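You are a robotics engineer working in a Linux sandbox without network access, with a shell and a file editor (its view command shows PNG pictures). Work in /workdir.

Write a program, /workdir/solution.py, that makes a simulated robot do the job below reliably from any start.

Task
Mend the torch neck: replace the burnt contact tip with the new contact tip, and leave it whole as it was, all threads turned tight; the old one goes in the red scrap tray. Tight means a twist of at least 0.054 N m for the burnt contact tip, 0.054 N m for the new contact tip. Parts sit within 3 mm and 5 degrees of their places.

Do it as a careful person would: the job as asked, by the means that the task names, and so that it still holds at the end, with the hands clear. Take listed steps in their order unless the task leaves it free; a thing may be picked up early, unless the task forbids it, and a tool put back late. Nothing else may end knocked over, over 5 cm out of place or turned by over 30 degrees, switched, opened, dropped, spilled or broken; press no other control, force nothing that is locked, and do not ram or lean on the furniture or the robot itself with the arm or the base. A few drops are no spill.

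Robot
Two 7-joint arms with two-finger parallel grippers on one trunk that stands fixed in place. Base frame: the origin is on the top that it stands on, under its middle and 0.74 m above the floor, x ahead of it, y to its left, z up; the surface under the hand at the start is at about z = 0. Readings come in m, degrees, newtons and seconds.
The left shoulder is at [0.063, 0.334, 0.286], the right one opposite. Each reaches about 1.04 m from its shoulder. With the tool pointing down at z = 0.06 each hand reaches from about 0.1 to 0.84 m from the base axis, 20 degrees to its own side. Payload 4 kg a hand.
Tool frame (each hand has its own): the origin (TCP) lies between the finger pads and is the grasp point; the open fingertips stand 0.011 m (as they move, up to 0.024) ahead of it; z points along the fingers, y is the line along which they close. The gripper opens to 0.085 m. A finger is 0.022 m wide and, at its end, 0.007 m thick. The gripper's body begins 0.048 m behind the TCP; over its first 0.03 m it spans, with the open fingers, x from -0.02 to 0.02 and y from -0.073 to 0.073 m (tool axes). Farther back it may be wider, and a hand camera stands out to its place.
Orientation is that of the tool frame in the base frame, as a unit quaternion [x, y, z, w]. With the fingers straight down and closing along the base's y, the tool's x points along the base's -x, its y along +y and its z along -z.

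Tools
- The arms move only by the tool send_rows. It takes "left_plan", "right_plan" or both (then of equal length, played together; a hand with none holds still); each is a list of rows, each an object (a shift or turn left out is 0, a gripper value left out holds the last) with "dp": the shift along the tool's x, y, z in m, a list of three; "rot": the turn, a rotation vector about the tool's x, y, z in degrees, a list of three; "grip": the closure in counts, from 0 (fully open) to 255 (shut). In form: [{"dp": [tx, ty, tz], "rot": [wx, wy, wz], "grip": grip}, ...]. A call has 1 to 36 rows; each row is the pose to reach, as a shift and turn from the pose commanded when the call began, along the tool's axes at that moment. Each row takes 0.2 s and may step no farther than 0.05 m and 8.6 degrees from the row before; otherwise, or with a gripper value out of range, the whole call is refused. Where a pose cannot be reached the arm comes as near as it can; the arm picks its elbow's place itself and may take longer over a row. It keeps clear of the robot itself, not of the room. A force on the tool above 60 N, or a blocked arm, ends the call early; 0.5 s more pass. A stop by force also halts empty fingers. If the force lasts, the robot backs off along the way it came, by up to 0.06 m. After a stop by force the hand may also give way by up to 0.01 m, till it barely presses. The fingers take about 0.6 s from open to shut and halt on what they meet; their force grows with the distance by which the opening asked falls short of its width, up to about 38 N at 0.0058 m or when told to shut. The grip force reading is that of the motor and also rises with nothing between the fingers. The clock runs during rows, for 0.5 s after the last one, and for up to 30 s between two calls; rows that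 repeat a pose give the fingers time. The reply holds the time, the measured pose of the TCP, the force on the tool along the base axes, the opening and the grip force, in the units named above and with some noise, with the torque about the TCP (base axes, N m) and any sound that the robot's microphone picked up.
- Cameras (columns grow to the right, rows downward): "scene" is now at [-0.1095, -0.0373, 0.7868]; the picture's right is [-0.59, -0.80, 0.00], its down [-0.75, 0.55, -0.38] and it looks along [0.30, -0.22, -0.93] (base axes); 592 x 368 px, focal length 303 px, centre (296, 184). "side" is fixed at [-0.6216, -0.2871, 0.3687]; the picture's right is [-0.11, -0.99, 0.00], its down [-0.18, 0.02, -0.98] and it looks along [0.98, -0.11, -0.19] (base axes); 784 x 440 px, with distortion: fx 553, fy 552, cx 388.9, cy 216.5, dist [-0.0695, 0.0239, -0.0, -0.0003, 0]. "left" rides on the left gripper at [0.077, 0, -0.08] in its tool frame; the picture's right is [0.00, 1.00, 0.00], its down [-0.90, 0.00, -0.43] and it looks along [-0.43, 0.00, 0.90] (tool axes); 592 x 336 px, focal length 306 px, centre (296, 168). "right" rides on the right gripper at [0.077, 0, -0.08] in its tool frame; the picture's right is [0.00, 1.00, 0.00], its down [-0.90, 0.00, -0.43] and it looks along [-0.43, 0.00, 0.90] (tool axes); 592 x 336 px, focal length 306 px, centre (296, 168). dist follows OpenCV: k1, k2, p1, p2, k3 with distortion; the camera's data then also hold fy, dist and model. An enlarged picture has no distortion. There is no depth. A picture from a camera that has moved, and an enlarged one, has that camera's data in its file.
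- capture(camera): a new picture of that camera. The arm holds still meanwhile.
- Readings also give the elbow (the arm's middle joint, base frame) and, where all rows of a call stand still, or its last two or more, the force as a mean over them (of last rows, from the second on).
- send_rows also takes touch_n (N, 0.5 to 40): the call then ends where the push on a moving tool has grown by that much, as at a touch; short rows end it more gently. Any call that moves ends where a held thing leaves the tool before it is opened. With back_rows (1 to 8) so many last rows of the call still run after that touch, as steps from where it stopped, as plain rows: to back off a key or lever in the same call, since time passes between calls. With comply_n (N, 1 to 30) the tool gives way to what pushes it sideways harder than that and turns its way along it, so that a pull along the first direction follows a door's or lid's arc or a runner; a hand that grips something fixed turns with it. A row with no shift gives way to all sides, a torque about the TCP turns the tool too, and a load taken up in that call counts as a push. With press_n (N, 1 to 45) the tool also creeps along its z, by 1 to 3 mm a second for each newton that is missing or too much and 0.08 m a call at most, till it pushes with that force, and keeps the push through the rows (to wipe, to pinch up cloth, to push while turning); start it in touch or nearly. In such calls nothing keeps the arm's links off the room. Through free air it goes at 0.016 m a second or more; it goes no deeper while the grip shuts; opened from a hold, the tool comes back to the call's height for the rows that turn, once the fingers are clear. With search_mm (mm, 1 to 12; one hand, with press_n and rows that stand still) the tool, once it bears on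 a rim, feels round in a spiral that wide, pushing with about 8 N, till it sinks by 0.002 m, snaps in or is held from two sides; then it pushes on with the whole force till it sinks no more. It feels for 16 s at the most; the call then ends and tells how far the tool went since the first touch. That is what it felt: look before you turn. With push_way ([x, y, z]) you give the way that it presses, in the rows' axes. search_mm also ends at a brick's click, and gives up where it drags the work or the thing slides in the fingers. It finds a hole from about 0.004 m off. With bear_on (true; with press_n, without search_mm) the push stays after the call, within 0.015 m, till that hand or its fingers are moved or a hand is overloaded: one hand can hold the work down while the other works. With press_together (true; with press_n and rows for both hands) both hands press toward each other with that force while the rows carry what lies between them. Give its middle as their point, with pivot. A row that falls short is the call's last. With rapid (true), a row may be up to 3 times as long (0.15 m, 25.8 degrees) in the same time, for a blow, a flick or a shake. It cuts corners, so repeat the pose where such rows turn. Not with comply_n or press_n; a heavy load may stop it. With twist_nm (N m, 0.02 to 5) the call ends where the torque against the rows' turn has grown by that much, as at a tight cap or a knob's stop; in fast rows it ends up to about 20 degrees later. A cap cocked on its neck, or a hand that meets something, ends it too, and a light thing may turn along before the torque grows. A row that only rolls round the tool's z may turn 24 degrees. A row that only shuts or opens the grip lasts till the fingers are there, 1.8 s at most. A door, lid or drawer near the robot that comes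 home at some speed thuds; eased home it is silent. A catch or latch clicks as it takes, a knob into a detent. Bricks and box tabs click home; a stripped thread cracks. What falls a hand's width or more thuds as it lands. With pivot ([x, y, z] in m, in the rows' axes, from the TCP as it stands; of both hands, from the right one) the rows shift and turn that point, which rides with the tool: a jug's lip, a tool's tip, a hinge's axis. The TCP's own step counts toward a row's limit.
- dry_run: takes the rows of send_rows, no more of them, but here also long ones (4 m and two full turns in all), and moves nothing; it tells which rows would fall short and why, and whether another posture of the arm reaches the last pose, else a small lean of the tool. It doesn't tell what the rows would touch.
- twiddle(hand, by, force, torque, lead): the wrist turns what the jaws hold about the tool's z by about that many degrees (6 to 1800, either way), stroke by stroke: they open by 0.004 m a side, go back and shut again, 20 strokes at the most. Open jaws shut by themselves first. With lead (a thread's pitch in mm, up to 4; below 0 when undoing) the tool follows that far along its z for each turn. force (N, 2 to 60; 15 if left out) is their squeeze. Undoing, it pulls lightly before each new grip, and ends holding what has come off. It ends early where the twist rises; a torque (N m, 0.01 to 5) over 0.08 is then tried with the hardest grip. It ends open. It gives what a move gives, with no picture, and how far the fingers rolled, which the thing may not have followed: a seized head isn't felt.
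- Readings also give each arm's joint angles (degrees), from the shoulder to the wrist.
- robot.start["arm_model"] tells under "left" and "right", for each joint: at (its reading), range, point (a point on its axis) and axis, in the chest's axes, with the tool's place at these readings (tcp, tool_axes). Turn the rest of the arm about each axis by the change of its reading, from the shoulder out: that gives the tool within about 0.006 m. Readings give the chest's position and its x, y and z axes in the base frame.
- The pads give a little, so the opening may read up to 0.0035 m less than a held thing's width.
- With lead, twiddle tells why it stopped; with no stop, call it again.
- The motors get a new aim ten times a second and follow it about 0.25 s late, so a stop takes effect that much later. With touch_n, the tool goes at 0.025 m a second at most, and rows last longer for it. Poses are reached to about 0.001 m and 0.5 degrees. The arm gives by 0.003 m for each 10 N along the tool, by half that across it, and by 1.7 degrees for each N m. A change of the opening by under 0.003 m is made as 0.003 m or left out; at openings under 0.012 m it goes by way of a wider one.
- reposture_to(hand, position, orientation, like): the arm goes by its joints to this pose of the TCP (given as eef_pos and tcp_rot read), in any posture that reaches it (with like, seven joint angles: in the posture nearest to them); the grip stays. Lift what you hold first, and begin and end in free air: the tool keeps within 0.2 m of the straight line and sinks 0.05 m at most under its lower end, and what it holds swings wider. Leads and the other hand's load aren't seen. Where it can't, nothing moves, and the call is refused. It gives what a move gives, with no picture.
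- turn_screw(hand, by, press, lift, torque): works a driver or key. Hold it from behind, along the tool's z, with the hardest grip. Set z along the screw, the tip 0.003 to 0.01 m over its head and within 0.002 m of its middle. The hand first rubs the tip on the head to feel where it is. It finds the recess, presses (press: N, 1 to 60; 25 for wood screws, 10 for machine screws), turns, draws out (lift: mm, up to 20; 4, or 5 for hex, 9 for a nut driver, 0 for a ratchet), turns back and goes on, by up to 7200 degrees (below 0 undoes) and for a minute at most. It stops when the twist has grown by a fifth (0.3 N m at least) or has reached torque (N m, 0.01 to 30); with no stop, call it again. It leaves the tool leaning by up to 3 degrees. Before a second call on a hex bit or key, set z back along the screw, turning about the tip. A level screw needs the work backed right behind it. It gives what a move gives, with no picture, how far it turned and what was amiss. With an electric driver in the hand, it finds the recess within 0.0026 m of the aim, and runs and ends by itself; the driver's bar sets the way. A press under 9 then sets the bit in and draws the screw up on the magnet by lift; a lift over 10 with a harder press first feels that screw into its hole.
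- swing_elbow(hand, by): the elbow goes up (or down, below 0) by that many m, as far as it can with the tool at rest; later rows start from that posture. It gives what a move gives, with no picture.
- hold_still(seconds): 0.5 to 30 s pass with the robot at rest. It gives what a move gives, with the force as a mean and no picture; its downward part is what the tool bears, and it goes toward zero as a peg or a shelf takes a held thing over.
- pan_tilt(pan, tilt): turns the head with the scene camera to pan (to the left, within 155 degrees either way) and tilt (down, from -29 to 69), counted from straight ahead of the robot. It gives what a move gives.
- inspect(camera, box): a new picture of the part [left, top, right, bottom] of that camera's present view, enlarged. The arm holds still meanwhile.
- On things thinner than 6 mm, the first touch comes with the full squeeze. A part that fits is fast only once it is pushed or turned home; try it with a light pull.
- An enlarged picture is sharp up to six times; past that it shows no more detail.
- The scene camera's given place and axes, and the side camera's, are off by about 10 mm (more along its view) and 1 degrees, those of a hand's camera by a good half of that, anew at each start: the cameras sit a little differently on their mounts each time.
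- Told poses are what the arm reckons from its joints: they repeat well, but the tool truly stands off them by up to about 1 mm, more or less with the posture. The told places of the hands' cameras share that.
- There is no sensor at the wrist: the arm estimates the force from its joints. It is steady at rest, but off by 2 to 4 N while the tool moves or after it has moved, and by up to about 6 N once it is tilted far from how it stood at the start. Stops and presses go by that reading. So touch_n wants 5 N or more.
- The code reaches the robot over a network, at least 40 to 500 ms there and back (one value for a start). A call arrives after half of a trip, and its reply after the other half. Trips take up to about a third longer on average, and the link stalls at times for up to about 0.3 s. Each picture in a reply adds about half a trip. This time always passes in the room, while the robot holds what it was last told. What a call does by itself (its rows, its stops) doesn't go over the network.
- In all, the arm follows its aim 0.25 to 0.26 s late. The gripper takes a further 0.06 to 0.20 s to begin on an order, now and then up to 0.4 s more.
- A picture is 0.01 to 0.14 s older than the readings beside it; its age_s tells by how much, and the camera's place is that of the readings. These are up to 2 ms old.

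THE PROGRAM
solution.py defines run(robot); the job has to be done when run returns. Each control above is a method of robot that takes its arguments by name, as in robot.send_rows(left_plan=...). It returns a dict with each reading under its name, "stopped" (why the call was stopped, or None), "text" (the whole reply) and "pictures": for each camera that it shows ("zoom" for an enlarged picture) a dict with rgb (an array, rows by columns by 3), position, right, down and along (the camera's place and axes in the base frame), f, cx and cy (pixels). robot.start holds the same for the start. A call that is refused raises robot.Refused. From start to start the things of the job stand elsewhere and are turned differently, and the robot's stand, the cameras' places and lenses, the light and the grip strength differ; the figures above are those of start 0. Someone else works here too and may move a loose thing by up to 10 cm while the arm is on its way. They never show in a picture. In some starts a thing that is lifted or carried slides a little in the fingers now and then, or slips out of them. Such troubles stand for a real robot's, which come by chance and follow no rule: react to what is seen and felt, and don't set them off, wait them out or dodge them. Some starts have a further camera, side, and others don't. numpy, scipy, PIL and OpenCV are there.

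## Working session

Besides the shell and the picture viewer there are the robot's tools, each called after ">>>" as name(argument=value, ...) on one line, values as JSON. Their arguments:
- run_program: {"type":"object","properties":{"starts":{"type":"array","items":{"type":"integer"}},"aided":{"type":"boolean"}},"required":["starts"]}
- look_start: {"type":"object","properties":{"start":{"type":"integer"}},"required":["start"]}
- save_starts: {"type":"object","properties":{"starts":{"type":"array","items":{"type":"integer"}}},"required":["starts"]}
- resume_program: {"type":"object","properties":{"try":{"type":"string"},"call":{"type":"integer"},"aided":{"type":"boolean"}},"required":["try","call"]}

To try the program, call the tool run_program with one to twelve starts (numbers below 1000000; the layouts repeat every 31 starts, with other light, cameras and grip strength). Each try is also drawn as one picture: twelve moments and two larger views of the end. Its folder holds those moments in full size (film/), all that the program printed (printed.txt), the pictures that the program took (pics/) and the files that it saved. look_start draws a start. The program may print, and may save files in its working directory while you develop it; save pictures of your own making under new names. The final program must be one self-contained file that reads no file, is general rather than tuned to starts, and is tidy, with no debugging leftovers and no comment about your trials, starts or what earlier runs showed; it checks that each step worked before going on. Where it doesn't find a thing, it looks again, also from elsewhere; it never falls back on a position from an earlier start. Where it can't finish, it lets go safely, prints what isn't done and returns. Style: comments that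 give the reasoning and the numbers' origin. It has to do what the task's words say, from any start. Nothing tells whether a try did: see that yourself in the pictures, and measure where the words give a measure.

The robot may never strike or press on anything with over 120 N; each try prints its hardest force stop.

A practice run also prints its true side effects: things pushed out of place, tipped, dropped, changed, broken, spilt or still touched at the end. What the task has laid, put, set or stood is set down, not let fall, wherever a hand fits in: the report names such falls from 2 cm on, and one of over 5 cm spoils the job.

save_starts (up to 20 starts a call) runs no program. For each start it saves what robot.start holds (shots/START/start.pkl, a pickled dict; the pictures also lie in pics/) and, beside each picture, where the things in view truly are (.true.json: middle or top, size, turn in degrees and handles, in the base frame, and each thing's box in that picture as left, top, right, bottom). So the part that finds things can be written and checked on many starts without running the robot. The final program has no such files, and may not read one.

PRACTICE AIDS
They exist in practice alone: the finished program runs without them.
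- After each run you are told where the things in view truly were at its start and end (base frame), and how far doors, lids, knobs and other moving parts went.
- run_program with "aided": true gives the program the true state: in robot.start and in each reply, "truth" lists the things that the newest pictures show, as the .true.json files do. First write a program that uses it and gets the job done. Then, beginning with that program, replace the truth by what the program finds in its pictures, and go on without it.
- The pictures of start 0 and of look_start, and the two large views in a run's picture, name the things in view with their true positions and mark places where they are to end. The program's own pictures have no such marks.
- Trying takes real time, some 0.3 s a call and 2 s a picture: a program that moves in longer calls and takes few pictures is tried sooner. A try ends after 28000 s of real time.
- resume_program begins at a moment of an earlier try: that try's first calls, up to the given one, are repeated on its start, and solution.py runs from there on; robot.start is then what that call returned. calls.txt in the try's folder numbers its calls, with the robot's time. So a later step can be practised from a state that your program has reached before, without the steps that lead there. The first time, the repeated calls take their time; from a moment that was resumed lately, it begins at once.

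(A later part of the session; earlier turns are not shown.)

```bash
cd /workdir && cat src/c_view.py src/d_find.py
```

```text
# ---------------------------------------------------------------- pictures

PLAIN_TINT = (0.18, 0.3)     # the bench's colour ratios in white light


def ramp(value, zero, one):
    return np.clip((value - zero) / (one - zero), 0, 1)


def colour_logs(rgb):
    """Logs of brightness, red over green and green over blue. Shade leaves the last two alone."""
    logs = np.log(rgb + 8)
    return logs.mean(2), logs[..., 0] - logs[..., 1], logs[..., 1] - logs[..., 2]


def bench_tint(picture):
    """The bench's two colour ratios as this camera shows them: the commonest yellowish colour."""
    _, red, yellow = colour_logs(cv2.GaussianBlur(picture['rgb'].astype(np.float32), (0, 0), 1.5))
    tan = (red > 0.03) & (red < 0.45) & (yellow > 0.16)
    return np.array([np.median(red[tan]), np.median(yellow[tan])]) if tan.mean() > 0.03 else None


class View:
    """A picture with its camera. Colours are judged against the bench's, which takes out the colour cast."""

    def __init__(self, picture, tint, position=None):
        self.rgb = cv2.GaussianBlur(picture['rgb'].astype(np.float32), (0, 0), 0.8)
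        self.size = np.array(self.rgb.shape[1::-1])
        self.f, self.centre = picture['f'], np.array([picture['cx'], picture['cy']])
        self.position = np.array(picture['position'] if position is None else position, float)
        self.axes = Rotation.from_matrix(np.column_stack([picture[k] for k in ('right', 'down', 'along')])).as_matrix()
        self.screens, self.maps = [], {}
        light, red, yellow = colour_logs(self.rgb)
        tint = PLAIN_TINT if tint is None else tint
        self.red, self.yellow = red - tint[0], yellow - tint[1]
        self.wood = ramp(np.hypot(self.red, self.yellow), 0.15, 0.08)
        self.light = light - np.median(light[self.wood > 0.5] if self.wood.mean() > 0.02 else light)

    def remounted(self, error):
        """The same picture from a camera that is shifted (m) and turned (rad) in its own axes."""
        other = copy.copy(self)
        other.position = self.position + self.axes @ error[:3]
        other.axes = self.axes @ Rotation.from_rotvec(error[3:]).as_matrix()
        return other

    def project(self, points):
        local = (points - self.position) @ self.axes
        return self.centre + self.f * local[..., :2] / np.maximum(local[..., 2:], 1e-3)

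    def on_level(self, pixels, height):
        flat = (pixels - self.centre) / self.f
        rays = flat @ self.axes[:, :2].T + self.axes[:, 2]
        return self.position + rays * (height - self.position[2]) / np.minimum(rays[..., 2:], -1e-3)

    def scale(self, point):
        """Pixels per metre at this point."""
        return self.f / np.linalg.norm(point - self.position)

    def window(self, point, radius):
        """The box of pixels round a point, of the picture's shape, and no smaller than a sixth of it."""
        half = self.size / 2 * np.clip(2 * radius * self.scale(point) / self.size[1], 1 / 6, 1)
        middle = np.clip(self.project(point), half, self.size - half)
        return [int(round(edge)) for edge in (*(middle - half), *(middle + half))]

    def shows(self, points):
        pixels = self.project(points)
        return ((pixels > 1) & (pixels < self.size - 1)).all(-1) & ~hidden(points, self.position, self.screens)

    def open_sight(self):
        """Which pixels look down to the bench's level past the screens. A border of zeros surrounds it."""
        grid = np.stack(np.meshgrid(*[np.arange(2, n, 4) for n in self.size]), -1)
        clear = np.uint8(~hidden(self.on_level(grid, 0.0), self.position, self.screens))
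        return np.pad(cv2.resize(clear, tuple(self.size), interpolation=cv2.INTER_NEAREST), 1)

    def votes(self, look, points, blur):
        """For each point, +1 to -1 for having the look or not, and whether this view has a say."""
        u, v = np.moveaxis(np.clip(self.project(points) + 1, 0, self.size + 1).astype(int), -1, 0)
        seen = self.open_sight[v, u]
        return np.pad(2 * self.map(look, blur) - 1, 1)[v, u] * seen, seen

    def map(self, look, blur=0):
        """How much each pixel has this look, from 0 to about 1."""
        if (look, blur) not in self.maps:
            self.maps[look, blur] = (cv2.GaussianBlur(self.map(look), (0, 0), blur) if blur
                                     else self.classify(look).astype(np.float32))
        return self.maps[look, blur]

    def classify(self, look):
        """Against the wood's ratios (0, 0; grain +-0.04), grey lies at (-0.18, -0.29), teal at
        (-0.5, -0.35), the tray's red at (0.75, -0.2), copper near (0.4, 0.15) and the burnt tip at (0, -0.21)."""
        light, red, yellow, wood = self.light, self.red, self.yellow, self.wood
        grey = ramp(np.hypot(red + 0.18, yellow + 0.29), 0.17, 0.10)
        return {
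            'wood': lambda: wood,
            'not wood': lambda: 1 - wood,
            'teal': lambda: ramp(red, -0.30, -0.40),
            'red': lambda: ramp(red - yellow, 0.45, 0.70) * ramp(yellow, 0.05, -0.05),
            'not red': lambda: 1 - self.map('red'),
            'near teal': lambda: cv2.dilate(self.map('teal', 1), np.ones([int(0.06 * self.scale(np.zeros(3)))] * 2)),
            'copper': lambda: ramp(red, 0.08, 0.28) * ramp(yellow, -0.12, -0.02),
            'red over green': lambda: (self.rgb[..., 0] - self.rgb[..., 1]) / 100,
            'green over blue': lambda: (self.rgb[..., 1] - self.rgb[..., 2]) / 100,
            'off grey': lambda: 0.85 * red - 0.53 * yellow,     # across the line from wood to grey, where shade lies
            'burnt': lambda: (ramp(np.abs(self.map('off grey', 1) - 0.14), 0.11, 0.05) * ramp(yellow, -0.03, -0.11)
                              * ramp(light, -0.15, -0.4)),
            'sooty': lambda: ramp(light, -0.4, -0.9) * ramp(red, 0.55, 0.35) * ramp(red, -0.35, -0.2),
            'short of red': lambda: -self.rgb[..., 0] / 100,
            'black': lambda: ramp(light, -0.7, -1.1),
            'pale': lambda: grey * ramp(light, -0.7, -0.4),
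            'colourless': lambda: ramp(yellow, 0.0, -0.3),
            'bright': lambda: np.exp(light),
            'dim': lambda: -np.exp(light),
        }[look]()

    def sample(self, look, pixels):
        """The map's values there; NaN outside the picture. Pixel centres lie at half numbers."""
        flat = (pixels.reshape(-1, 2) - 0.5).T[::-1]
        values = map_coordinates(self.map(look), flat, order=1, cval=np.nan)
        return values.reshape(pixels.shape[:-1])

    def blobs(self, look, height, least, most):
        """Patches of this look whose area (m2) lies in the range: their points on a level at that height."""
        count, labels, stats, middles = cv2.connectedComponentsWithStats(
            np.uint8(self.map(look, 1) > 0.5) * self.open_sight[1:-1, 1:-1])
        found = []
        for i in range(1, count):
            point = self.on_level(middles[i] + 0.5, height)
            if least < stats[i, cv2.CC_STAT_AREA] / self.scale(point) ** 2 < most:
                found.append(point)
        return found


def match(views, template, poses, blur):
    """How well a standing thing fits at each pose (x, y, yaw), from -1 to 1.

    The template lists points of the thing with the look that they should have. Points that no
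    view shows count as nothing, so a half hidden thing is still found."""
    cos, sin = np.cos(np.radians(poses[:, 2:])), np.sin(np.radians(poses[:, 2:]))
    total = np.zeros(len(poses))
    for points, look in template:
        x, y, z = points.T
        there = np.stack([poses[:, :1] + cos * x - sin * y, poses[:, 1:2] + sin * x + cos * y, z + 0 * cos], -1)
        votes, voters = 0, 0
        for view in views:
            pixels = max(1, round(blur * view.scale(np.append(poses[:, :2].mean(0), 0))))
            vote, seen = view.votes(look, there, pixels)
            votes, voters = votes + vote, voters + seen
        total += (votes / np.maximum(voters, 1)).mean(1)
    return total / len(template)


def search(views, template, poses, step, yaw_step, rounds=3):
    """The best of these poses, refined on ever finer grids, and its score."""
    around = np.stack(np.meshgrid(*[np.arange(-2, 3)] * 3), -1).reshape(-1, 3)
    for _ in range(rounds + 1):
        margin = max(0.7 * step, 0.003)
        scores = np.concatenate([match(views, template(margin), batch, 0.6 * margin)
                                 for batch in np.array_split(poses, len(poses) // 4000 + 1)])
        best = poses[np.argmax(scores)]
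        step, yaw_step = step / 2, yaw_step / 2
        poses = best + around * [step, step, yaw_step]
    return best, scores.max()


def pose_grid(middle, reach, step, yaws):
    offsets = np.arange(-reach, reach + step / 2, step)
    return np.stack(np.meshgrid(middle[0] + offsets, middle[1] + offsets, yaws), -1).reshape(-1, 3)


def hull_sides(pixels):
    """The convex outline of these pixels: corner indices, and each side's outward normal."""
    corners = cv2.convexHull(pixels.astype(np.float32), returnPoints=False)[:, 0]
    sides = np.roll(pixels[corners], -1, 0) - pixels[corners]
    lengths = np.linalg.norm(sides, axis=1) + 1e-9
    normals = sides[:, ::-1] * [1, -1] / lengths[:, None]
    return corners, lengths, normals * np.sign(((pixels[corners] - pixels.mean(0)) * normals).sum())


def outline_samples(view, groups):
    """Points along the visible outlines, each as a blend of two of its piece's points.

    Groups are (look, convex pieces), listed from back to front; the pieces of a group make one
    silhouette, and a group without a look only hides what is behind it."""
    pieces = [(rank, look, points) for rank, (look, group) in enumerate(groups) for points in group]
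    pixels = [view.project(points) for _, _, points in pieces]
    hulls = [hull_sides(p) for p in pixels]
    first = np.cumsum([0] + [len(p) for p in pixels])
    for i, (rank, look, points) in enumerate(pieces):
        if look is None:
            continue
        corners, lengths, normals = hulls[i]
        run = np.append(0, np.cumsum(lengths))
        count = int(np.clip(run[-1] / 4, 12, 90))
        along = (np.arange(count) + 0.5) * run[-1] / count
        side = np.searchsorted(run, along) - 1
        share = ((along - run[side]) / lengths[side])[:, None]
        a, b = corners[side], np.roll(corners, -1)[side]
        spots = (1 - share) * pixels[i][a] + share * pixels[i][b]
        keep = view.shows((1 - share) * points[a] + share * points[b])
        for j, (other_rank, _, _) in enumerate(pieces):
            if j != i and other_rank >= rank:
                other_corners, _, other_normals = hulls[j]
                outside = (spots @ other_normals.T - (pixels[j][other_corners] * other_normals).sum(1)).max(1)
                keep &= outside > (0.3 if other_rank == rank else 2.5)
        if keep.any():
            yield look, spots[keep], normals[side][keep], first[i] + a[keep], first[i] + b[keep], share[keep]


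def edge_offsets(view, look, spots, normals, reach):
    """How far out along each normal the look falls off most steeply (pixels); NaN where it doesn't."""
    steps = np.arange(-np.ceil(reach), np.ceil(reach) + 0.1, 0.5)
    line = spots[:, None] + steps[:, None] * normals[:, None]
    span = normals[:, None] * np.clip(reach / 6, 1, 3)
    drop = np.nan_to_num(view.sample(look, line - span) - view.sample(look, line + span))
    best = np.argmax(drop * np.exp(-0.5 * (steps / reach) ** 2), 1).clip(1, len(steps) - 2)
    before, peak, after = (drop[np.arange(len(spots)), best + k] for k in (-1, 0, 1))
    fine = np.clip(0.25 * (before - after) / np.minimum(before - 2 * peak + after, -1e-6), -0.5, 0.5)
    return np.where((peak > 0.08) & (peak > 0.95 * np.maximum(before, after)), steps[best] + fine, np.nan)


def fit_outlines(scene, guess, spread, reaches):
    """Fits numbers to pictures by the outlines that they predict.

    scene(numbers) gives the views and the groups of pieces. The numbers are held to the guess by
    its spread. Edges are sought within each of the reaches (m) in turn. Returns the numbers and the
    share of the visible outline that lies on an edge."""
    guess, spread = np.array(guess, float), np.array(spread, float)
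    numbers, support = guess.copy(), 0.0

    def stacked(values):
        views, groups = scene(values)
        points = np.vstack([piece for _, group in groups for piece in group])
        return [view.project(points) for view in views], points.mean(0)

    for reach in reaches:
        views, groups = scene(numbers)
        pixels, middle = stacked(numbers)
        nudged = [stacked(numbers + 0.01 * step)[0] for step in np.diag(spread)]
        offsets, slopes = [], []
        for k, view in enumerate(views):
            scale = view.scale(middle)
            rates = np.stack([(moved[k] - pixels[k]) * 100 for moved in nudged], -1)
            for look, spots, normals, a, b, share in outline_samples(view, groups):
                offsets.append(edge_offsets(view, look, spots, normals, max(2.5, reach * scale)) / scale)
                blend = (1 - share[..., None]) * rates[a] + share[..., None] * rates[b]
                slopes.append((blend * normals[..., None]).sum(1) / scale)
        if not offsets:
            return numbers, 0.0
        offsets, slopes = np.concatenate(offsets), np.vstack(slopes)
        found = ~np.isnan(offsets)
        offsets, slopes, step = offsets[found], slopes[found], np.zeros(len(guess))
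        for _ in range(6):
            # Cauchy weights drop stray edges. Neighbouring samples err alike, so four count as one.
            weights = 1 / ((reach / 4) ** 2 + (offsets - slopes @ step) ** 2) / 4
            step = np.linalg.solve(slopes.T @ (slopes * weights[:, None]) + np.eye(len(guess)),
                                   slopes.T @ (weights * offsets) - (numbers - guess) / spread)
        numbers = numbers + step * spread
        support = np.sum(np.abs(offsets - slopes @ step) < reach / 2) / max(len(found), 30)
    return numbers, support


# ---------------------------------------------------------------- finding things

def rectangle(half_x, half_y, height, step):
    """Points round a level rectangle."""
    points = Solid([0, 0, height], [half_x, half_y, 0]).skin(step)
    return points[(np.abs(points[:, :2]) > np.array([half_x, half_y]) - 1e-9).any(1)]


# Each template takes the margin by which its points keep off the thing's edges.

def clamp_template(margin):
    """The leaflet's drawings of the clamp fail on the wood round it."""
    return [(rectangle(PLATE[0] - margin - 0.002, PLATE[1] - margin - 0.002, PLATE[2], 0.012), 'black'),
            (rectangle(0.026 - margin, 0.02 - margin, 0.04, 0.012), 'teal'),
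            (rectangle(PLATE[0] + 2 * margin, PLATE[1] + 2 * margin, 0.005, 0.012), 'wood')]


def tray_template(margin):
    return [(rectangle(TRAY_HALF[0] - margin, TRAY_HALF[1] - margin, TRAY_HEIGHT, 0.01), 'red'),
            (rectangle(TRAY_HALF[0] - margin, TRAY_HALF[1] - margin, 0.002, 0.01), 'red'),
            (rectangle(TRAY_HALF[0] + margin, TRAY_HALF[1] + margin, TRAY_HEIGHT, 0.01), 'not red')]


def holder_template(margin):
    """The block is as tan as the bench; its hole and its two steel tabs give it away."""
    ends = np.array([[x, y, 1] for x in (1, -1) for y in (1, -1)])
    inset = min(margin, 0.005)
    return [(ring(0.005 - min(margin, 0.004), 0.016, n=6), 'black'),
            (np.vstack([ends * [x, 0.0115 - inset, 0.004] for x in (0.034, 0.047 - inset)]), 'not wood'),
            (np.vstack([ring(r, 0.016, n=8) for r in (0.006 + margin, 0.018)]), 'wood'),
            (np.vstack([ends * [0.04, 0.0115 + margin, 0.002], ends * [0.047 + margin, 0.005, 0.002]]), 'wood')]


def leaflet_template(margin):
    """Paper along the rim, wood outside the low edges, and teal drawings, which the floor hasn't."""
    def on_board(xs, ups):
        return np.array([[x, up, 0] for x in xs for up in ups]) @ BOARD_AXES.T
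    across, sides = np.linspace(-0.19, 0.19, 12), np.array([1, -1])
    return [(np.vstack([on_board(across, [margin]), on_board(across[::2], [0.1, 0.2, BOARD_LENGTH - 0.02])]), 'not wood'),
            (on_board(sides * (BOARD_HALF - margin), np.linspace(0.02, 0.28, 8)), 'not wood'),
            (on_board(across, [-1.5 * margin]), 'wood'),
            (on_board(sides * (BOARD_HALF + margin), np.linspace(0.0, 0.1, 6)), 'wood'),
            (on_board([-0.14, 0, 0.14], [0.06, 0.18]), 'near teal')]


def distinct(points, apart):
    """The points in their order, but for those near an earlier one."""
    points, kept = np.reshape(points, (-1, 3)), []
    while len(points):
        kept.append(points[0])
        points = points[np.linalg.norm(points[:, :2] - points[0, :2], axis=1) > apart]
    return kept


def by_distance(points, middle):
    return sorted(points, key=lambda point: np.linalg.norm(point - middle))


def best_match(views, template, seeds, reach, step, yaws, least):
    """The best pose near any of the seeds, or None if nothing there scores enough."""
    found = [search(views, template, pose_grid(seed, reach, step, yaws), step, yaws[1] - yaws[0])
             for seed in distinct(seeds, reach) if np.hypot(seed[0], seed[1]) < WORKING_RANGE]
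    pose, score = best_fit(found + [(None, -1)])
    return pose if score > least else None


def find_clamp(views):
    seeds = [seed for view in views for seed in view.blobs('teal', 0.04, 3e-4, 8e-3)]
    return best_match(views, clamp_template, seeds, 0.024, 0.008, np.arange(0, 180, 15), 0.25)


def find_tray(views):
    seeds = [seed for view in views for seed in view.blobs('red', 0.015, 1.5e-3, 2.5e-2)]
    return best_match(views, tray_template, seeds, 0.05, 0.01, np.arange(0, 180, 15), 0.3)


def find_holder(views):
    seeds = [seed for view in views for seed in view.blobs('black', 0.016, 2e-5, 1.3e-4)]
    seeds = np.array(distinct(seeds, 0.004)).reshape(-1, 3)
    seeds = seeds[match(views, holder_template(0.004)[::2], seeds * [1, 1, 0], 0.001) > 0.2] if len(seeds) else []
    return best_match(views, holder_template, seeds, 0.004, 0.004, np.arange(0, 180, 10), 0.3)


def find_leaflet(views, clamp):
    """It stands within reading range of the work, and faces it."""
    poses = pose_grid(clamp, 0.5, 0.025, np.arange(0, 360, 10))
    to_work = clamp[:2] - poses[:, :2]
    ahead = to_work[:, 0] * np.sin(np.radians(poses[:, 2])) - to_work[:, 1] * np.cos(np.radians(poses[:, 2]))
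    pose, score = search(views, leaflet_template, poses[ahead > 0.04], 0.025, 10, rounds=4)
    return pose if score > 0.25 else None


def clamp_outlines(pose, look, nozzle_on):
    """The plate, its screw heads and the nozzle's dark mouth. The first, wide pass uses the black plate alone."""
    fine = look == 'dim'
    groups = [(look, [box(-PLATE[0], PLATE[0], -PLATE[1], PLATE[1], 0, PLATE[2])]),
              ('bright' if fine else None, [ring(0.0052, 0.0127, x, y, 16) for x, y in SCREWS]),
              (None, [box(-0.029, 0.029, -0.023, 0.023, 0.01, 0.05),
                      np.vstack([ring(0.016, 0.05), ring(0.016, 0.12), ring(0.011, 0.136)])])]
    if fine and nozzle_on:
        groups.append((look, [NOZZLE_MOUTH + (NOZZLE_SEAT + NOZZLE.length / 2) * UP]))
    return [(look, [place(piece, pose) for piece in pieces]) for look, pieces in groups]


def fit_camera_and_clamp(views, clamp):
    """The hand camera's mounting error and the clamp's pose, from views with the hand turned different ways.

    The error turns with the hand and the clamp doesn't, which tells them apart."""
    numbers = np.append(np.zeros(6), clamp)
    spread = [0.004, 0.004, 0.008, 0.007, 0.007, 0.007, 0.01, 0.01, 3]
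    for look, reaches in (('black', (0.02, 0.016, 0.012, 0.008, 0.004)), ('dim', (0.006, 0.004, 0.002, 0.001, 0.001))):
        numbers, support = fit_outlines(
            lambda x: ([view.remounted(x[:6]) for view in views], clamp_outlines(x[6:], look, True)),
            numbers, spread, reaches)
    return numbers[:6], numbers[6:], support


def fit_part(views, part, pose, shift, lean, reaches=(0.004, 0.002, 0.001, 0.0006)):
    """A part's pose near the given one, and its support. `shift` (m) and `lean` (degrees) are how far off it may be."""
    axes, (look, pieces, haze) = any_frame(pose[1]), part.silhouette(pose)
    spread = np.array([*(np.ones(3) * shift), np.radians(lean), np.radians(lean)])
    if haze:
        # A hazy edge tells neither height nor slope. It is also easily matched, so its support counts cubed.
        axes, spread[2:4] = frame(pose[1], UP), 1e-5

    def posed(numbers):
        return numbers[:3], unit(axes @ [numbers[3], numbers[4], 1])

    def scene(numbers):
        middle, axis = posed(numbers)
        return views, [(look, [middle + piece @ frame(axis, axes[:, 0]).T for piece in pieces])]
    numbers, support = fit_outlines(scene, [*pose[0], 0, 0], spread, np.maximum(reaches, haze))
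    return posed(numbers), support ** (3 if haze else 1)


def best_fit(fits):
    return max(fits, key=lambda fit: fit[1])


def recognise(view, part, point, floor_at):
    """The pose of the part that shows round this point: on its side with any heading, or on its end."""
    sight = view.on_level(view.project(point), np.arange(0.13, 0, -0.001)[:, None])
    floors = floor_at(sight)

    def first_within(height):
        return np.argmax(sight[:, 2] <= floors + height)
    guesses = [part.lying(sight[first_within(0.6 * part.width)], heading, floor_at) for heading in range(0, 360, 20)]
    guesses += [part.standing(sight[i], floors[i]) for i in (first_within(share * part.length) for share in (0.5, 0.95))]
    pose, _ = best_fit(fit_part([view], part, guess, (0.006, 0.006, 0.002), 10, (0.006, 0.004, 0.002)) for guess in guesses)
    guesses = [pose] + [part.lying(pose[0], bearing(way * pose[1]), floor_at) for way in (1, -1) if not upright(pose)]
    return best_fit(fit_part([view], part, guess, (0.003, 0.003, 0.002), 5) for guess in guesses)
```

```bash
cd /workdir && cat src/e_arm.py src/f_hold.py src/g_bench.py
```

```text
# ---------------------------------------------------------------- reach, clearance and routes

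class Chain:
    """One arm's joints. All methods work on many postures at once; angles are in radians."""

    def __init__(self, start, side):
        model = start['arm_model'][side]
        origin, axes = np.array(start['chest position']), np.array(start['chest axes']).T
        self.zero, self.limits = np.radians(model['at']), np.radians(model['range'])
        self.ways = np.array([unit(axes @ way) for way in model['axis']])
        self.points = origin + np.array(model['point']) @ axes.T
        self.tcp = origin + axes @ model['tcp']
        self.tool = Rotation.from_matrix(axes @ np.array(model['tool_axes']).T).as_matrix()
        self.shoulder = np.append(self.points[0, :2], self.points[1, 2])
        self.upper_arm, self.forearm = np.linalg.norm(np.diff(self.points[1::2], axis=0), axis=1)
        foot = self.shoulder * [1, 1, 0]
        self.column = [Solid.rod(foot, self.shoulder, 0.048),
                       Solid.rod(self.shoulder - 0.08 * UP, self.shoulder + 0.06 * UP, 0.066)]

    def forward(self, joints):
        """TCP, tool axes, and a point and the direction of each joint's axis."""
        angles = np.atleast_2d(joints) - self.zero
        axes, shift = np.broadcast_to(np.eye(3), (len(angles), 3, 3)), 0
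        points, ways = np.empty((2, len(angles), 7, 3))
        for i in range(7):
            points[:, i], ways[:, i] = axes @ self.points[i] + shift, axes @ self.ways[i]
            axes = axes @ Rotation.from_rotvec(angles[:, i, None] * self.ways[i]).as_matrix()
            shift = points[:, i] - axes @ self.points[i]
        return axes @ self.tcp + shift, axes @ self.tool, points, ways

    def posture(self, tcp, tool, swivel=0.0):
        """Joint angles for these tool poses, and how far (rad) they keep from their stops; below 0 if out of reach.

        The third joint swivels the elbow out of the upright plane and is given. Newton's method aims
        the tool with five others, and the last one then rolls it."""
        out, free = tcp - WRIST_SETBACK * tool[..., 2] - self.shoulder, [0, 1, 3, 4, 5]
        joints = np.tile(np.radians([0, 35, 0, 90, 0, 55, 0]), (len(tcp), 1))
        joints[:, 0], joints[:, 2] = self.ways[0, 2] * np.arctan2(out[:, 1], out[:, 0]), swivel
        for _ in range(14):
            now_tcp, now_tool, points, ways = self.forward(joints)
            aim = now_tool[..., 2]
            miss = np.hstack([tcp - now_tcp, WRIST_SETBACK * (tool[..., 2] - aim)])
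            rates = np.concatenate([np.cross(ways, now_tcp[:, None] - points),
                                    np.cross(ways, WRIST_SETBACK * aim[:, None])], axis=2)[:, free]
            change = np.linalg.solve(rates @ rates.transpose(0, 2, 1) + 1e-5 * np.eye(5), rates @ miss[..., None])[..., 0]
            joints[:, free] += change * np.minimum(1, 0.4 / (np.abs(change).max(1, keepdims=True) + 1e-9))
        joints[:, 6] = np.arctan2((np.cross(now_tool[..., 0], tool[..., 0]) * ways[:, 6]).sum(1),
                                  (now_tool[..., 0] * tool[..., 0]).sum(1))
        joints = wrapped(joints)
        slack = np.minimum(joints - self.limits[:, 0], self.limits[:, 1] - joints).min(1)
        return joints, np.where(np.linalg.norm(miss, axis=1) < 0.001, slack, -1.0)

    def easy_posture(self, solids, tcp, tool):
        """A posture for a few poses close together, clear of stops and solids and with the elbow as high as that
        allows. It is given for the first of them; None if there is none."""
        for swivel in np.radians([0, -15, 15, -30, 30, -45, 45]):
            joints, slack = self.posture(tcp, tool, swivel)
            points = self.forward(joints)[2]
            if slack.min() > JOINT_MARGIN and self.links_clearance(solids, points[:, 3], points[:, 5]).min() > 0.005:
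                return joints[0]
        return None

    def raised_elbow(self, tcp, tool):
        """Elbow and wrist with the elbow at its highest, and the slack (m) that the arm then has.

        The elbow's limit keeps the wrist 0.243 m from the shoulder, the wrist bends 117 degrees, and the
        arm can't get round the pole, which it meets 115 degrees from straight ahead."""
        wrist = tcp - WRIST_SETBACK * tool[..., 2]
        span = np.linalg.norm(wrist - self.shoulder, axis=-1, keepdims=True)
        out = (wrist - self.shoulder) / span
        rise = UP - out[..., 2:] * out
        along = (span ** 2 + self.upper_arm ** 2 - self.forearm ** 2) / (2 * span)
        aside = np.sqrt(np.maximum(self.upper_arm ** 2 - along ** 2, 0))
        elbow = self.shoulder + along * out + aside * rise / (np.linalg.norm(rise, axis=-1, keepdims=True) + 1e-9)
        bend = np.arccos(np.clip(((wrist - elbow) * tool[..., 2]).sum(-1) / self.forearm, -1, 1))
        swing = np.abs(np.arctan2(out[..., 1], out[..., 0]))
        slack = np.min([span[..., 0] - 0.265, self.upper_arm + self.forearm - 0.02 - span[..., 0],
                        0.2 * (np.radians(110) - bend), 0.4 * (np.radians(115) - swing)], axis=0)
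        return elbow, wrist, slack

    def links_clearance(self, solids, elbow, wrist):
        """Upper arm and forearm are taken as rows of balls of 60 mm radius."""
        shares = np.linspace(0, 1, 6)[:, None, None]
        balls = np.concatenate([elbow + 0.5 * shares * (self.shoulder - elbow), elbow + shares * (wrist - elbow)])
        return np.min([solid.distance(balls).min(0) for solid in solids], axis=0) - 0.06

    def solids(self, joints, opening):
        tcp, tool, points, _ = self.forward(joints)
        return [*self.column, Solid.rod(self.shoulder, points[0, 3], 0.056),
                Solid(points[0, 3], [0.062] * 3, rounding=0.062), Solid.rod(points[0, 3], points[0, 5], 0.054),
                *[solid.moved(tcp[0], tool[0]) for solid in HAND_BODY + finger_solids(opening)]]


@functools.cache
def hand_skins(opening):
    """Points on the hand's surface, piece by piece: dense on the fingers, which go into the tight places."""
    return ([solid.skin(0.004 if i % 5 < 2 else 0.01) for i, solid in enumerate(finger_solids(opening))]
            + [solid.grown(0.002).skin(0.016) for solid in HAND_BODY])


def clearance(solids, skins, tcp, tool, enough, overhead=1.0):
    """The least distance from the skins to the solids at each tool pose, counted up to `enough`."""
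    middles = np.array([skin.mean(0) for skin in skins])
    radii = np.array([np.linalg.norm(skin - middle, axis=1).max() for skin, middle in zip(skins, middles)])
    turned = tool.transpose(0, 2, 1)
    middles = tcp[:, None] + middles @ turned
    least = np.full(len(tcp), enough)
    for solid in solids:
        rough = solid.distance(middles)
        least = np.minimum(least, np.where(rough.min(1) < 0, rough.min(1) - 0.005, enough))
        for k in np.flatnonzero((rough - radii < least[:, None]).any(0)):
            near = np.flatnonzero((rough[:, k] - radii[k] < least) & (least > -0.005))
            if len(near):
                gaps = solid.distance(tcp[near, None] + skins[k] @ turned[near], overhead)
                least[near] = np.minimum(least[near], gaps.min(1))
    return least


def travel(start, goal):
    """Roughly how far the hand's outermost parts go between two postures."""
    return np.linalg.norm((goal - start) * JOINT_LEVERS, axis=-1)


def trace(corners, step):
    """Postures along straight legs between the corners, about a step (m) apart. The corners are among them."""
    return np.vstack([corners[:1]] + [np.linspace(a, b, int(travel(a, b) / step) + 2)[1:]
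                                      for a, b in zip(corners, corners[1:])])


def detours(chain, start, goal, count, spread, rng):
    """Courses from one posture to another over two random corners, one near each end and mostly above it."""
    ends = np.array([start, goal])
    shares = rng.uniform(0, 0.5, (count, 2, 3)) * (rng.random((count, 2, 3)) < 0.6)
    blends = (ends + (ends[::-1] - ends) * shares[..., [0, 0, 0, 0, 1, 1, 2]]).reshape(-1, 7)
    tcp, tool, _, _ = chain.forward(blends)
    size, lift = (np.repeat(rng.random((count, 1)), 2, 0) * most for most in (spread, 0.25))
    top = chain.forward(ends)[0][:, 2:].max() + size * lift
    tcp[:, :2] += size * rng.normal(0, 0.08, (len(tcp), 2))
    tcp[:, 2:] += (top - tcp[:, 2:]) * np.minimum(1, 2.5 * rng.random(size.shape))
    leans = np.cross(tool[..., 2], -UP) * np.minimum(size, 1) * rng.random(size.shape) + size * rng.normal(0, 0.15, tcp.shape)
    corners, slack = chain.posture(tcp, Rotation.from_rotvec(leans).as_matrix() @ tool, blends[:, 2])
    corners[:, 6] = blends[:, 6]
    return [np.array([start, *pair, goal]) for pair, least in zip(corners.reshape(-1, 2, 7), slack.reshape(-1, 2).min(1))
            if least > JOINT_MARGIN]


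def plan_route(chain, solids, skins, start, goal, keep_low, rng):
    """The corners of a short way between two postures that touches nothing, or None."""
    for count, spread in ((0, 0), (50, 0.5), (120, 1.0), (250, 1.5)):
        found = []
        for course in detours(chain, start, goal, count, spread, rng) if count else [np.array([start, goal])]:
            tcp, tool, points, _ = chain.forward(trace(course, 0.014))
            cost = travel(course[:-1], course[1:]).sum() + 2 * keep_low * tcp[:, 2].max()
            if any(cost > best for best, _ in found):
                continue
            gaps = np.minimum(clearance(solids + chain.column, skins, tcp, tool, 0.025),
                              chain.links_clearance(solids, points[:, 3], points[:, 5]) + 0.005)
            # The wanted gap grows from what the two ends have to 25 mm.
            steps = np.arange(len(gaps))
            wanted = np.minimum(0.025, np.minimum(gaps[0] + 0.002 * steps, gaps[-1] + 0.002 * steps[::-1]))
            lack = (wanted - gaps).max()
            if np.all(gaps > np.minimum(wanted - 0.001, 0.5 * wanted)) and (count or lack < 0.003):
                found.append((cost + 25 * lack, course))
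        if found:
            return min(found, key=lambda entry: entry[0])[1][1:]
    return None


# ---------------------------------------------------------------- ways to hold a part

@dataclasses.dataclass(eq=False)
class Hold:
    """The tool's pose in a part's frame, with the opening before and after the jaws shut."""
    tcp: np.ndarray
    tool: np.ndarray
    opening: float
    width: float

    @property
    def slant(self):
        """Degrees between the fingers and the part's axis; 0 is straight from its upper end."""
        return angle_between(-self.tool[:, 2], UP)

    def at(self, middles, frames):
        """The tool's poses for a part at these places and with these axes."""
        return middles + frames @ self.tcp, frames @ self.tool


def shank_hold(part, slant, dip):
    """Pads on the shank, as low as the collar allows. Their lowest corner reaches `dip` past the axis."""
    cos, sin = np.cos(np.radians(slant)), np.sin(np.radians(slant))
    tool = frame([-sin, 0, -cos], np.array([cos, 0, -sin]))
    pad = Solid.spanning(-PAD_HALF_WIDTH, PAD_HALF_WIDTH, 0, 0, -PAD_LENGTH, 0).skin(0.0005) @ tool.T
    fingertip = np.array([-dip - pad[:, 0].min(), 0, 0])
    # In the plane of the pads a collar is 7.5 mm wide to each side; they keep 2.5 mm above it.
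    fingertip[2] = part.shank[0] + 0.0025 - pad[np.abs(pad[:, 0] + fingertip[0]) < 0.0075, 2].min()
    return Hold(fingertip - fingertip_lead(part.width) * tool[:, 2], tool, round(part.width + 0.014, 3), part.width)


def top_hold(part):
    return shank_hold(part, 0, PAD_HALF_WIDTH)


def slanted_holds(part, slants=(50, 54, 46, 58, 42, 62)):
    """Holds that take a lying part off the bench. These slants stand it upright with about half the turn at each end."""
    return [shank_hold(part, slant, part.width / 2 - 0.0011) for slant in slants]


def spun_frames(pose, step=15):
    """A turned part may be held from any side: all round if it is upright, else from near above."""
    if upright(pose):
        return np.array([frame(pose[1], level(spin)) for spin in range(0, 360, step)])
    return np.array([turn(pose[1], spin) @ frame(pose[1], UP) for spin in (0, 5, -5, 10, -10)])


def room(chain, solids, tcp, tool, openings, enough=0.012):
    """The least gap that hand and arm keep at each pose. Heights are known well and the hand comes down
    by feel, so a gap over something's top counts sixfold."""
    elbow, wrist, slack = chain.raised_elbow(tcp, tool)
    least = np.minimum(np.minimum(0.5 * slack, chain.links_clearance(solids, elbow, wrist) - 0.005), enough)
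    for opening in openings:
        alive = np.flatnonzero(least > -0.005)
        gaps = clearance(solids + chain.column, hand_skins(opening), tcp[alive], tool[alive], enough, 6.0)
        least[alive] = np.minimum(least[alive], gaps)
    return least


def free_grips(chain, solids, part, pose):
    """Grips that lift a lying part out of a tight place, best first, as (worth, tcp, tool, hold).

    Random grips are bred toward the most room. The pads may take any cylindrical stretch or the two
    end faces, a little off centre or askew, since shutting jaws draw the part into line."""
    rng, axes, found = np.random.default_rng(0), frame(pose[1], UP), []
    skin = np.vstack([solid.skin(0.003) for solid in part.solids])
    kinds = [(2 * radius, (low, high), 0) for low, high, radius in part.cylinders if 2 * radius > 0.009]
    kinds += [(part.length, (0, 0), 90)] if part.length < 0.06 else []
    for (width, (low, high), across), flip, spare in itertools.product(kinds, (0, 180), (0.004, 0.007)):
        opening = round(width + 2 * spare, 3)
        square = frame([-1, 0, 0], -UP) @ turn(UP, across + flip)
        bearing_line = np.outer(np.linspace(low, high, 12) if not across else [-width / 2, width / 2], UP)
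        # Genes: slant, lean and skew (degrees), and the fingertips' place in the part's frame.
        middle = [(angle_between(pose[1], UP) - 90) * (not across), 0, 0, -0.003, 0, (low + high) / 2]
        spread = np.array([8 if across else 22, 16, 8, 0.002, 0.004 if across else 0.001, 0.002 if across else 0.008])
        genes = middle + spread * rng.normal(size=(600, 6))
        for generation in range(5):
            tool = Rotation.from_euler('ZXY', genes[:, [1, 2, 0]], degrees=True).as_matrix() @ square

            def from_fingertips(points):
                return np.moveaxis((points - genes[:, None, 3:]) @ tool, -1, 0)
            x, y, z = from_fingertips(bearing_line)
            borne = ((np.abs(x) < PAD_HALF_WIDTH - 0.0015) & (z < -0.0015)).mean(1)
            x, y, z = from_fingertips(skin)
            swept = (np.abs(x) < PAD_HALF_WIDTH + 0.0015) & (z < 0.0015)
            valid = borne > 0.9 if across else borne * (high - low) >= min(0.005, 0.9 * (high - low))
            if not across:
                valid &= ~(swept & (np.hypot(skin[:, 0], skin[:, 1]) > width / 2 + 0.001)).any(1)
            keep = np.flatnonzero(valid & (np.abs(genes[:, 2]) < 22))
            if not len(keep):
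                break
            tcp = pose[0] + (genes[keep, 3:] - fingertip_lead(width) * tool[keep, :, 2]) @ axes.T
            gaps = np.minimum(room(chain, solids, tcp, axes @ tool[keep], (opening, width), 0.007),
                              opening / 2 - (np.abs(y) * swept).max(1)[keep])
            firmness = np.minimum(borne[keep] * (high - low), 0.012) if not across else 0.006
            worth = gaps + 0.15 * firmness - 3e-5 * np.abs(genes[keep, :3]) @ [0.3, 0.5, 1]
            order = np.argsort(-worth)[:10]
            best, best_tool = genes[keep[order[0]]], tool[keep[order[0]]]
            offspring = np.repeat(genes[keep[order]], 15, 0)
            genes = np.vstack([genes[keep[order]], offspring + 0.4 * 0.75 ** generation * spread * rng.normal(size=offspring.shape)])
        else:
            if gaps[order[0]] > 0.0005:
                held_tool = Rotation.from_euler('ZY', [best[1], best[0] * (not across)], degrees=True).as_matrix() @ square
                fingertips = best[3:] - held_tool[:, 1] * (best[3:] @ held_tool[:, 1])
                hold = Hold(fingertips - fingertip_lead(width) * held_tool[:, 2], held_tool, opening, width)
                found.append((worth[order[0]], tcp[order[0]], axes @ best_tool, hold))
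    return sorted(found, key=lambda grip: -grip[0])


# ---------------------------------------------------------------- what is known of the workplace

class Bench:
    def __init__(self):
        self.clamp = self.leaflet = self.holder = self.tray = None    # each (x, y, yaw)
        self.robot = POLE + HEAD
        self.wall = []
        self.parts = {}             # the pose of each part whose place is known
        self.last_seen = {}         # and where the others last were
        self.overviews = []
        self.surface = self.spots = np.zeros((0, 3))

    def forget(self, part):
        """Takes a part's place as no longer known, and returns where it last was."""
        if part in self.parts:
            self.last_seen[part] = self.parts.pop(part)
        return self.last_seen.get(part)

    def solids(self, *without):
        solids = self.robot + self.wall
        for shape, pose in ((CLAMP, self.clamp), (NECK, self.clamp), (LEAFLET, self.leaflet),
                            (HOLDER, self.holder), (TRAY, self.tray)):
            if pose is not None and shape not in without:
                solids = solids + [solid.placed(pose) for solid in shape]
        for part, pose in self.parts.items():
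            if part not in without:
                solids = solids + part.solids_at(pose)
        return solids

    def gap_at(self, points, *without):
        return np.min([solid.distance(points) for solid in self.solids(*without)], axis=0)

    def standing_screens(self):
        """The tall things, behind which a part may be hidden."""
        screens = [solid.placed(self.clamp) for solid in CLAMP[1:4]]
        return screens + ([LEAFLET[0].placed(self.leaflet)] if self.leaflet is not None else [])

    def floor_at(self, points):
        """The height of what a part would rest on at these points. Nothing 2 cm above them counts."""
        floors = np.zeros(len(points))
        for shape, pose in ((CLAMP, self.clamp), (HOLDER, self.holder), (TRAY, self.tray)):
            for solid in shape if pose is not None else ():
                top = solid.centre[2] + solid.half[2]
                over = solid.placed(pose).distance(points * [1, 1, 0] + solid.centre[2] * UP) < 0
                floors = np.maximum(floors, top * (over & (points[:, 2] > top - 0.02)))
        return floors

    def over_neck(self, pose):
        return np.linalg.norm(pose[0][:2] - self.clamp[:2]) < 0.02

    def in_tray(self, point):
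        return TRAY[0].placed(self.tray).distance(point * [1, 1, 0]) < -0.002

    def map_spots(self, columns):
        """Places on the bench where something may be set down: seen to be wood, and 6 cm from the bench's
        edge, from other people's things and from whatever no picture shows."""
        grid = pose_grid(self.clamp, 0.5, 0.01, [0.0])
        known = np.min([self.gap_at(grid)] + [solid.distance(grid) for solid in columns], axis=0) < 0.02
        wood = np.max([view.votes('wood', grid, 1)[0] for view in self.overviews], axis=0) > 0.3
        side = int(np.sqrt(len(grid)))
        inland = distance_transform_edt(np.pad((known | wood).reshape(side, side), 1))[1:-1, 1:-1] * 0.01
        self.surface, self.spots = grid[inland.ravel() > 0.02], grid[wood & (inland.ravel() > 0.06)]

    def bears(self, point):
        return np.linalg.norm(self.surface[:, :2] - point[:2], axis=1).min() < 0.035

    def open_spots(self, gap, *without):
        return self.spots[self.gap_at(self.spots + 0.003 * UP, *without) > gap]

    def wall_off(self, arm_solids):
        """Behind the leaflet there may be a wall. Stay short of the leaflet's back, or of where the robot
        already was."""
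        if self.leaflet is None:
            return
        back = level(self.clamp[2] + 90)
        back *= np.sign(back[:2] @ (self.leaflet[:2] - self.clamp[:2]))
        things = arm_solids + [solid.placed(self.leaflet) for solid in LEAFLET]
        farthest = max((solid.skin(0.05) @ back).max() for solid in things)
        self.wall = [Solid(back * (farthest + 0.5), [0.5, 2, 2], turn(UP, bearing(back)))]


def best_turns(chain, solids, hold, pose, enough=0.02):
    """The tool's poses for a hold on a part at this pose, with the room that each has; roomiest first."""
    tcp, tool = hold.at(pose[0], spun_frames(pose, 10))
    gaps = room(chain, solids, tcp, tool, (hold.opening, hold.width), enough)
    if upright(pose):
        gaps = 0.7 * gaps + 0.3 * np.minimum(gaps, np.minimum(np.roll(gaps, 1), np.roll(gaps, -1)))
    return [(gaps[i], tcp[i], tool[i]) for i in np.argsort(-gaps.round(4), kind='stable')]


def staging_poses(chain, bench, part, holds, near, shunned=()):
    """Poses on the open bench from which one of these holds can take the part, best first and unlike each other.

    The part may roll a little when it is let go, so the neighbouring headings must do as well."""
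    spots, headings, solids = bench.open_spots(0.025, part), np.arange(0, 360, 15), bench.solids(part)
    lying = [part.lying(np.zeros(3), heading) for heading in headings]
    middles = (spots[:, None] + lying[0][0] + np.zeros((len(headings), 1))).reshape(-1, 3)
    frames = np.tile([frame(axis, UP) for _, axis in lying], (len(spots), 1, 1))
    holds = [min(holds, key=lambda hold: hold.slant), max(holds, key=lambda hold: hold.slant)]
    each = [room(chain, solids, *hold.at(middles, frames), [hold.opening], 0.03) for hold in holds]
    gaps = np.max(each, axis=0).reshape(len(spots), len(headings))
    gaps = 0.5 * gaps + 0.5 * np.minimum(gaps, np.minimum(np.roll(gaps, 1, 1), np.roll(gaps, -1, 1)))
    way = np.linalg.norm(spots - near * [1, 1, 0], axis=1) + np.linalg.norm(spots[:, :2] - bench.clamp[:2], axis=1)
    worth = np.where(gaps > 0.006, gaps - 0.02 * way[:, None], -np.inf).ravel()

    def strike(pose):
        worth[(np.linalg.norm(middles - pose[0], axis=1) < 0.035) & (frames[..., 2] @ pose[1] > 0.9)] = -np.inf
    for pose in shunned:
        strike(pose)
    while np.isfinite(worth.max(initial=-np.inf)):
        i = np.argmax(worth)
        pose, hold = (middles[i], frames[i, :, 2]), holds[int(each[1][i] > each[0][i])]
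        strike(pose)
        rolled = np.array([turn(UP, by) @ frames[i] for by in (0, -10, 10)])
        if chain.easy_posture(solids, *hold.at(pose[0], rolled)) is not None:
            yield pose
```

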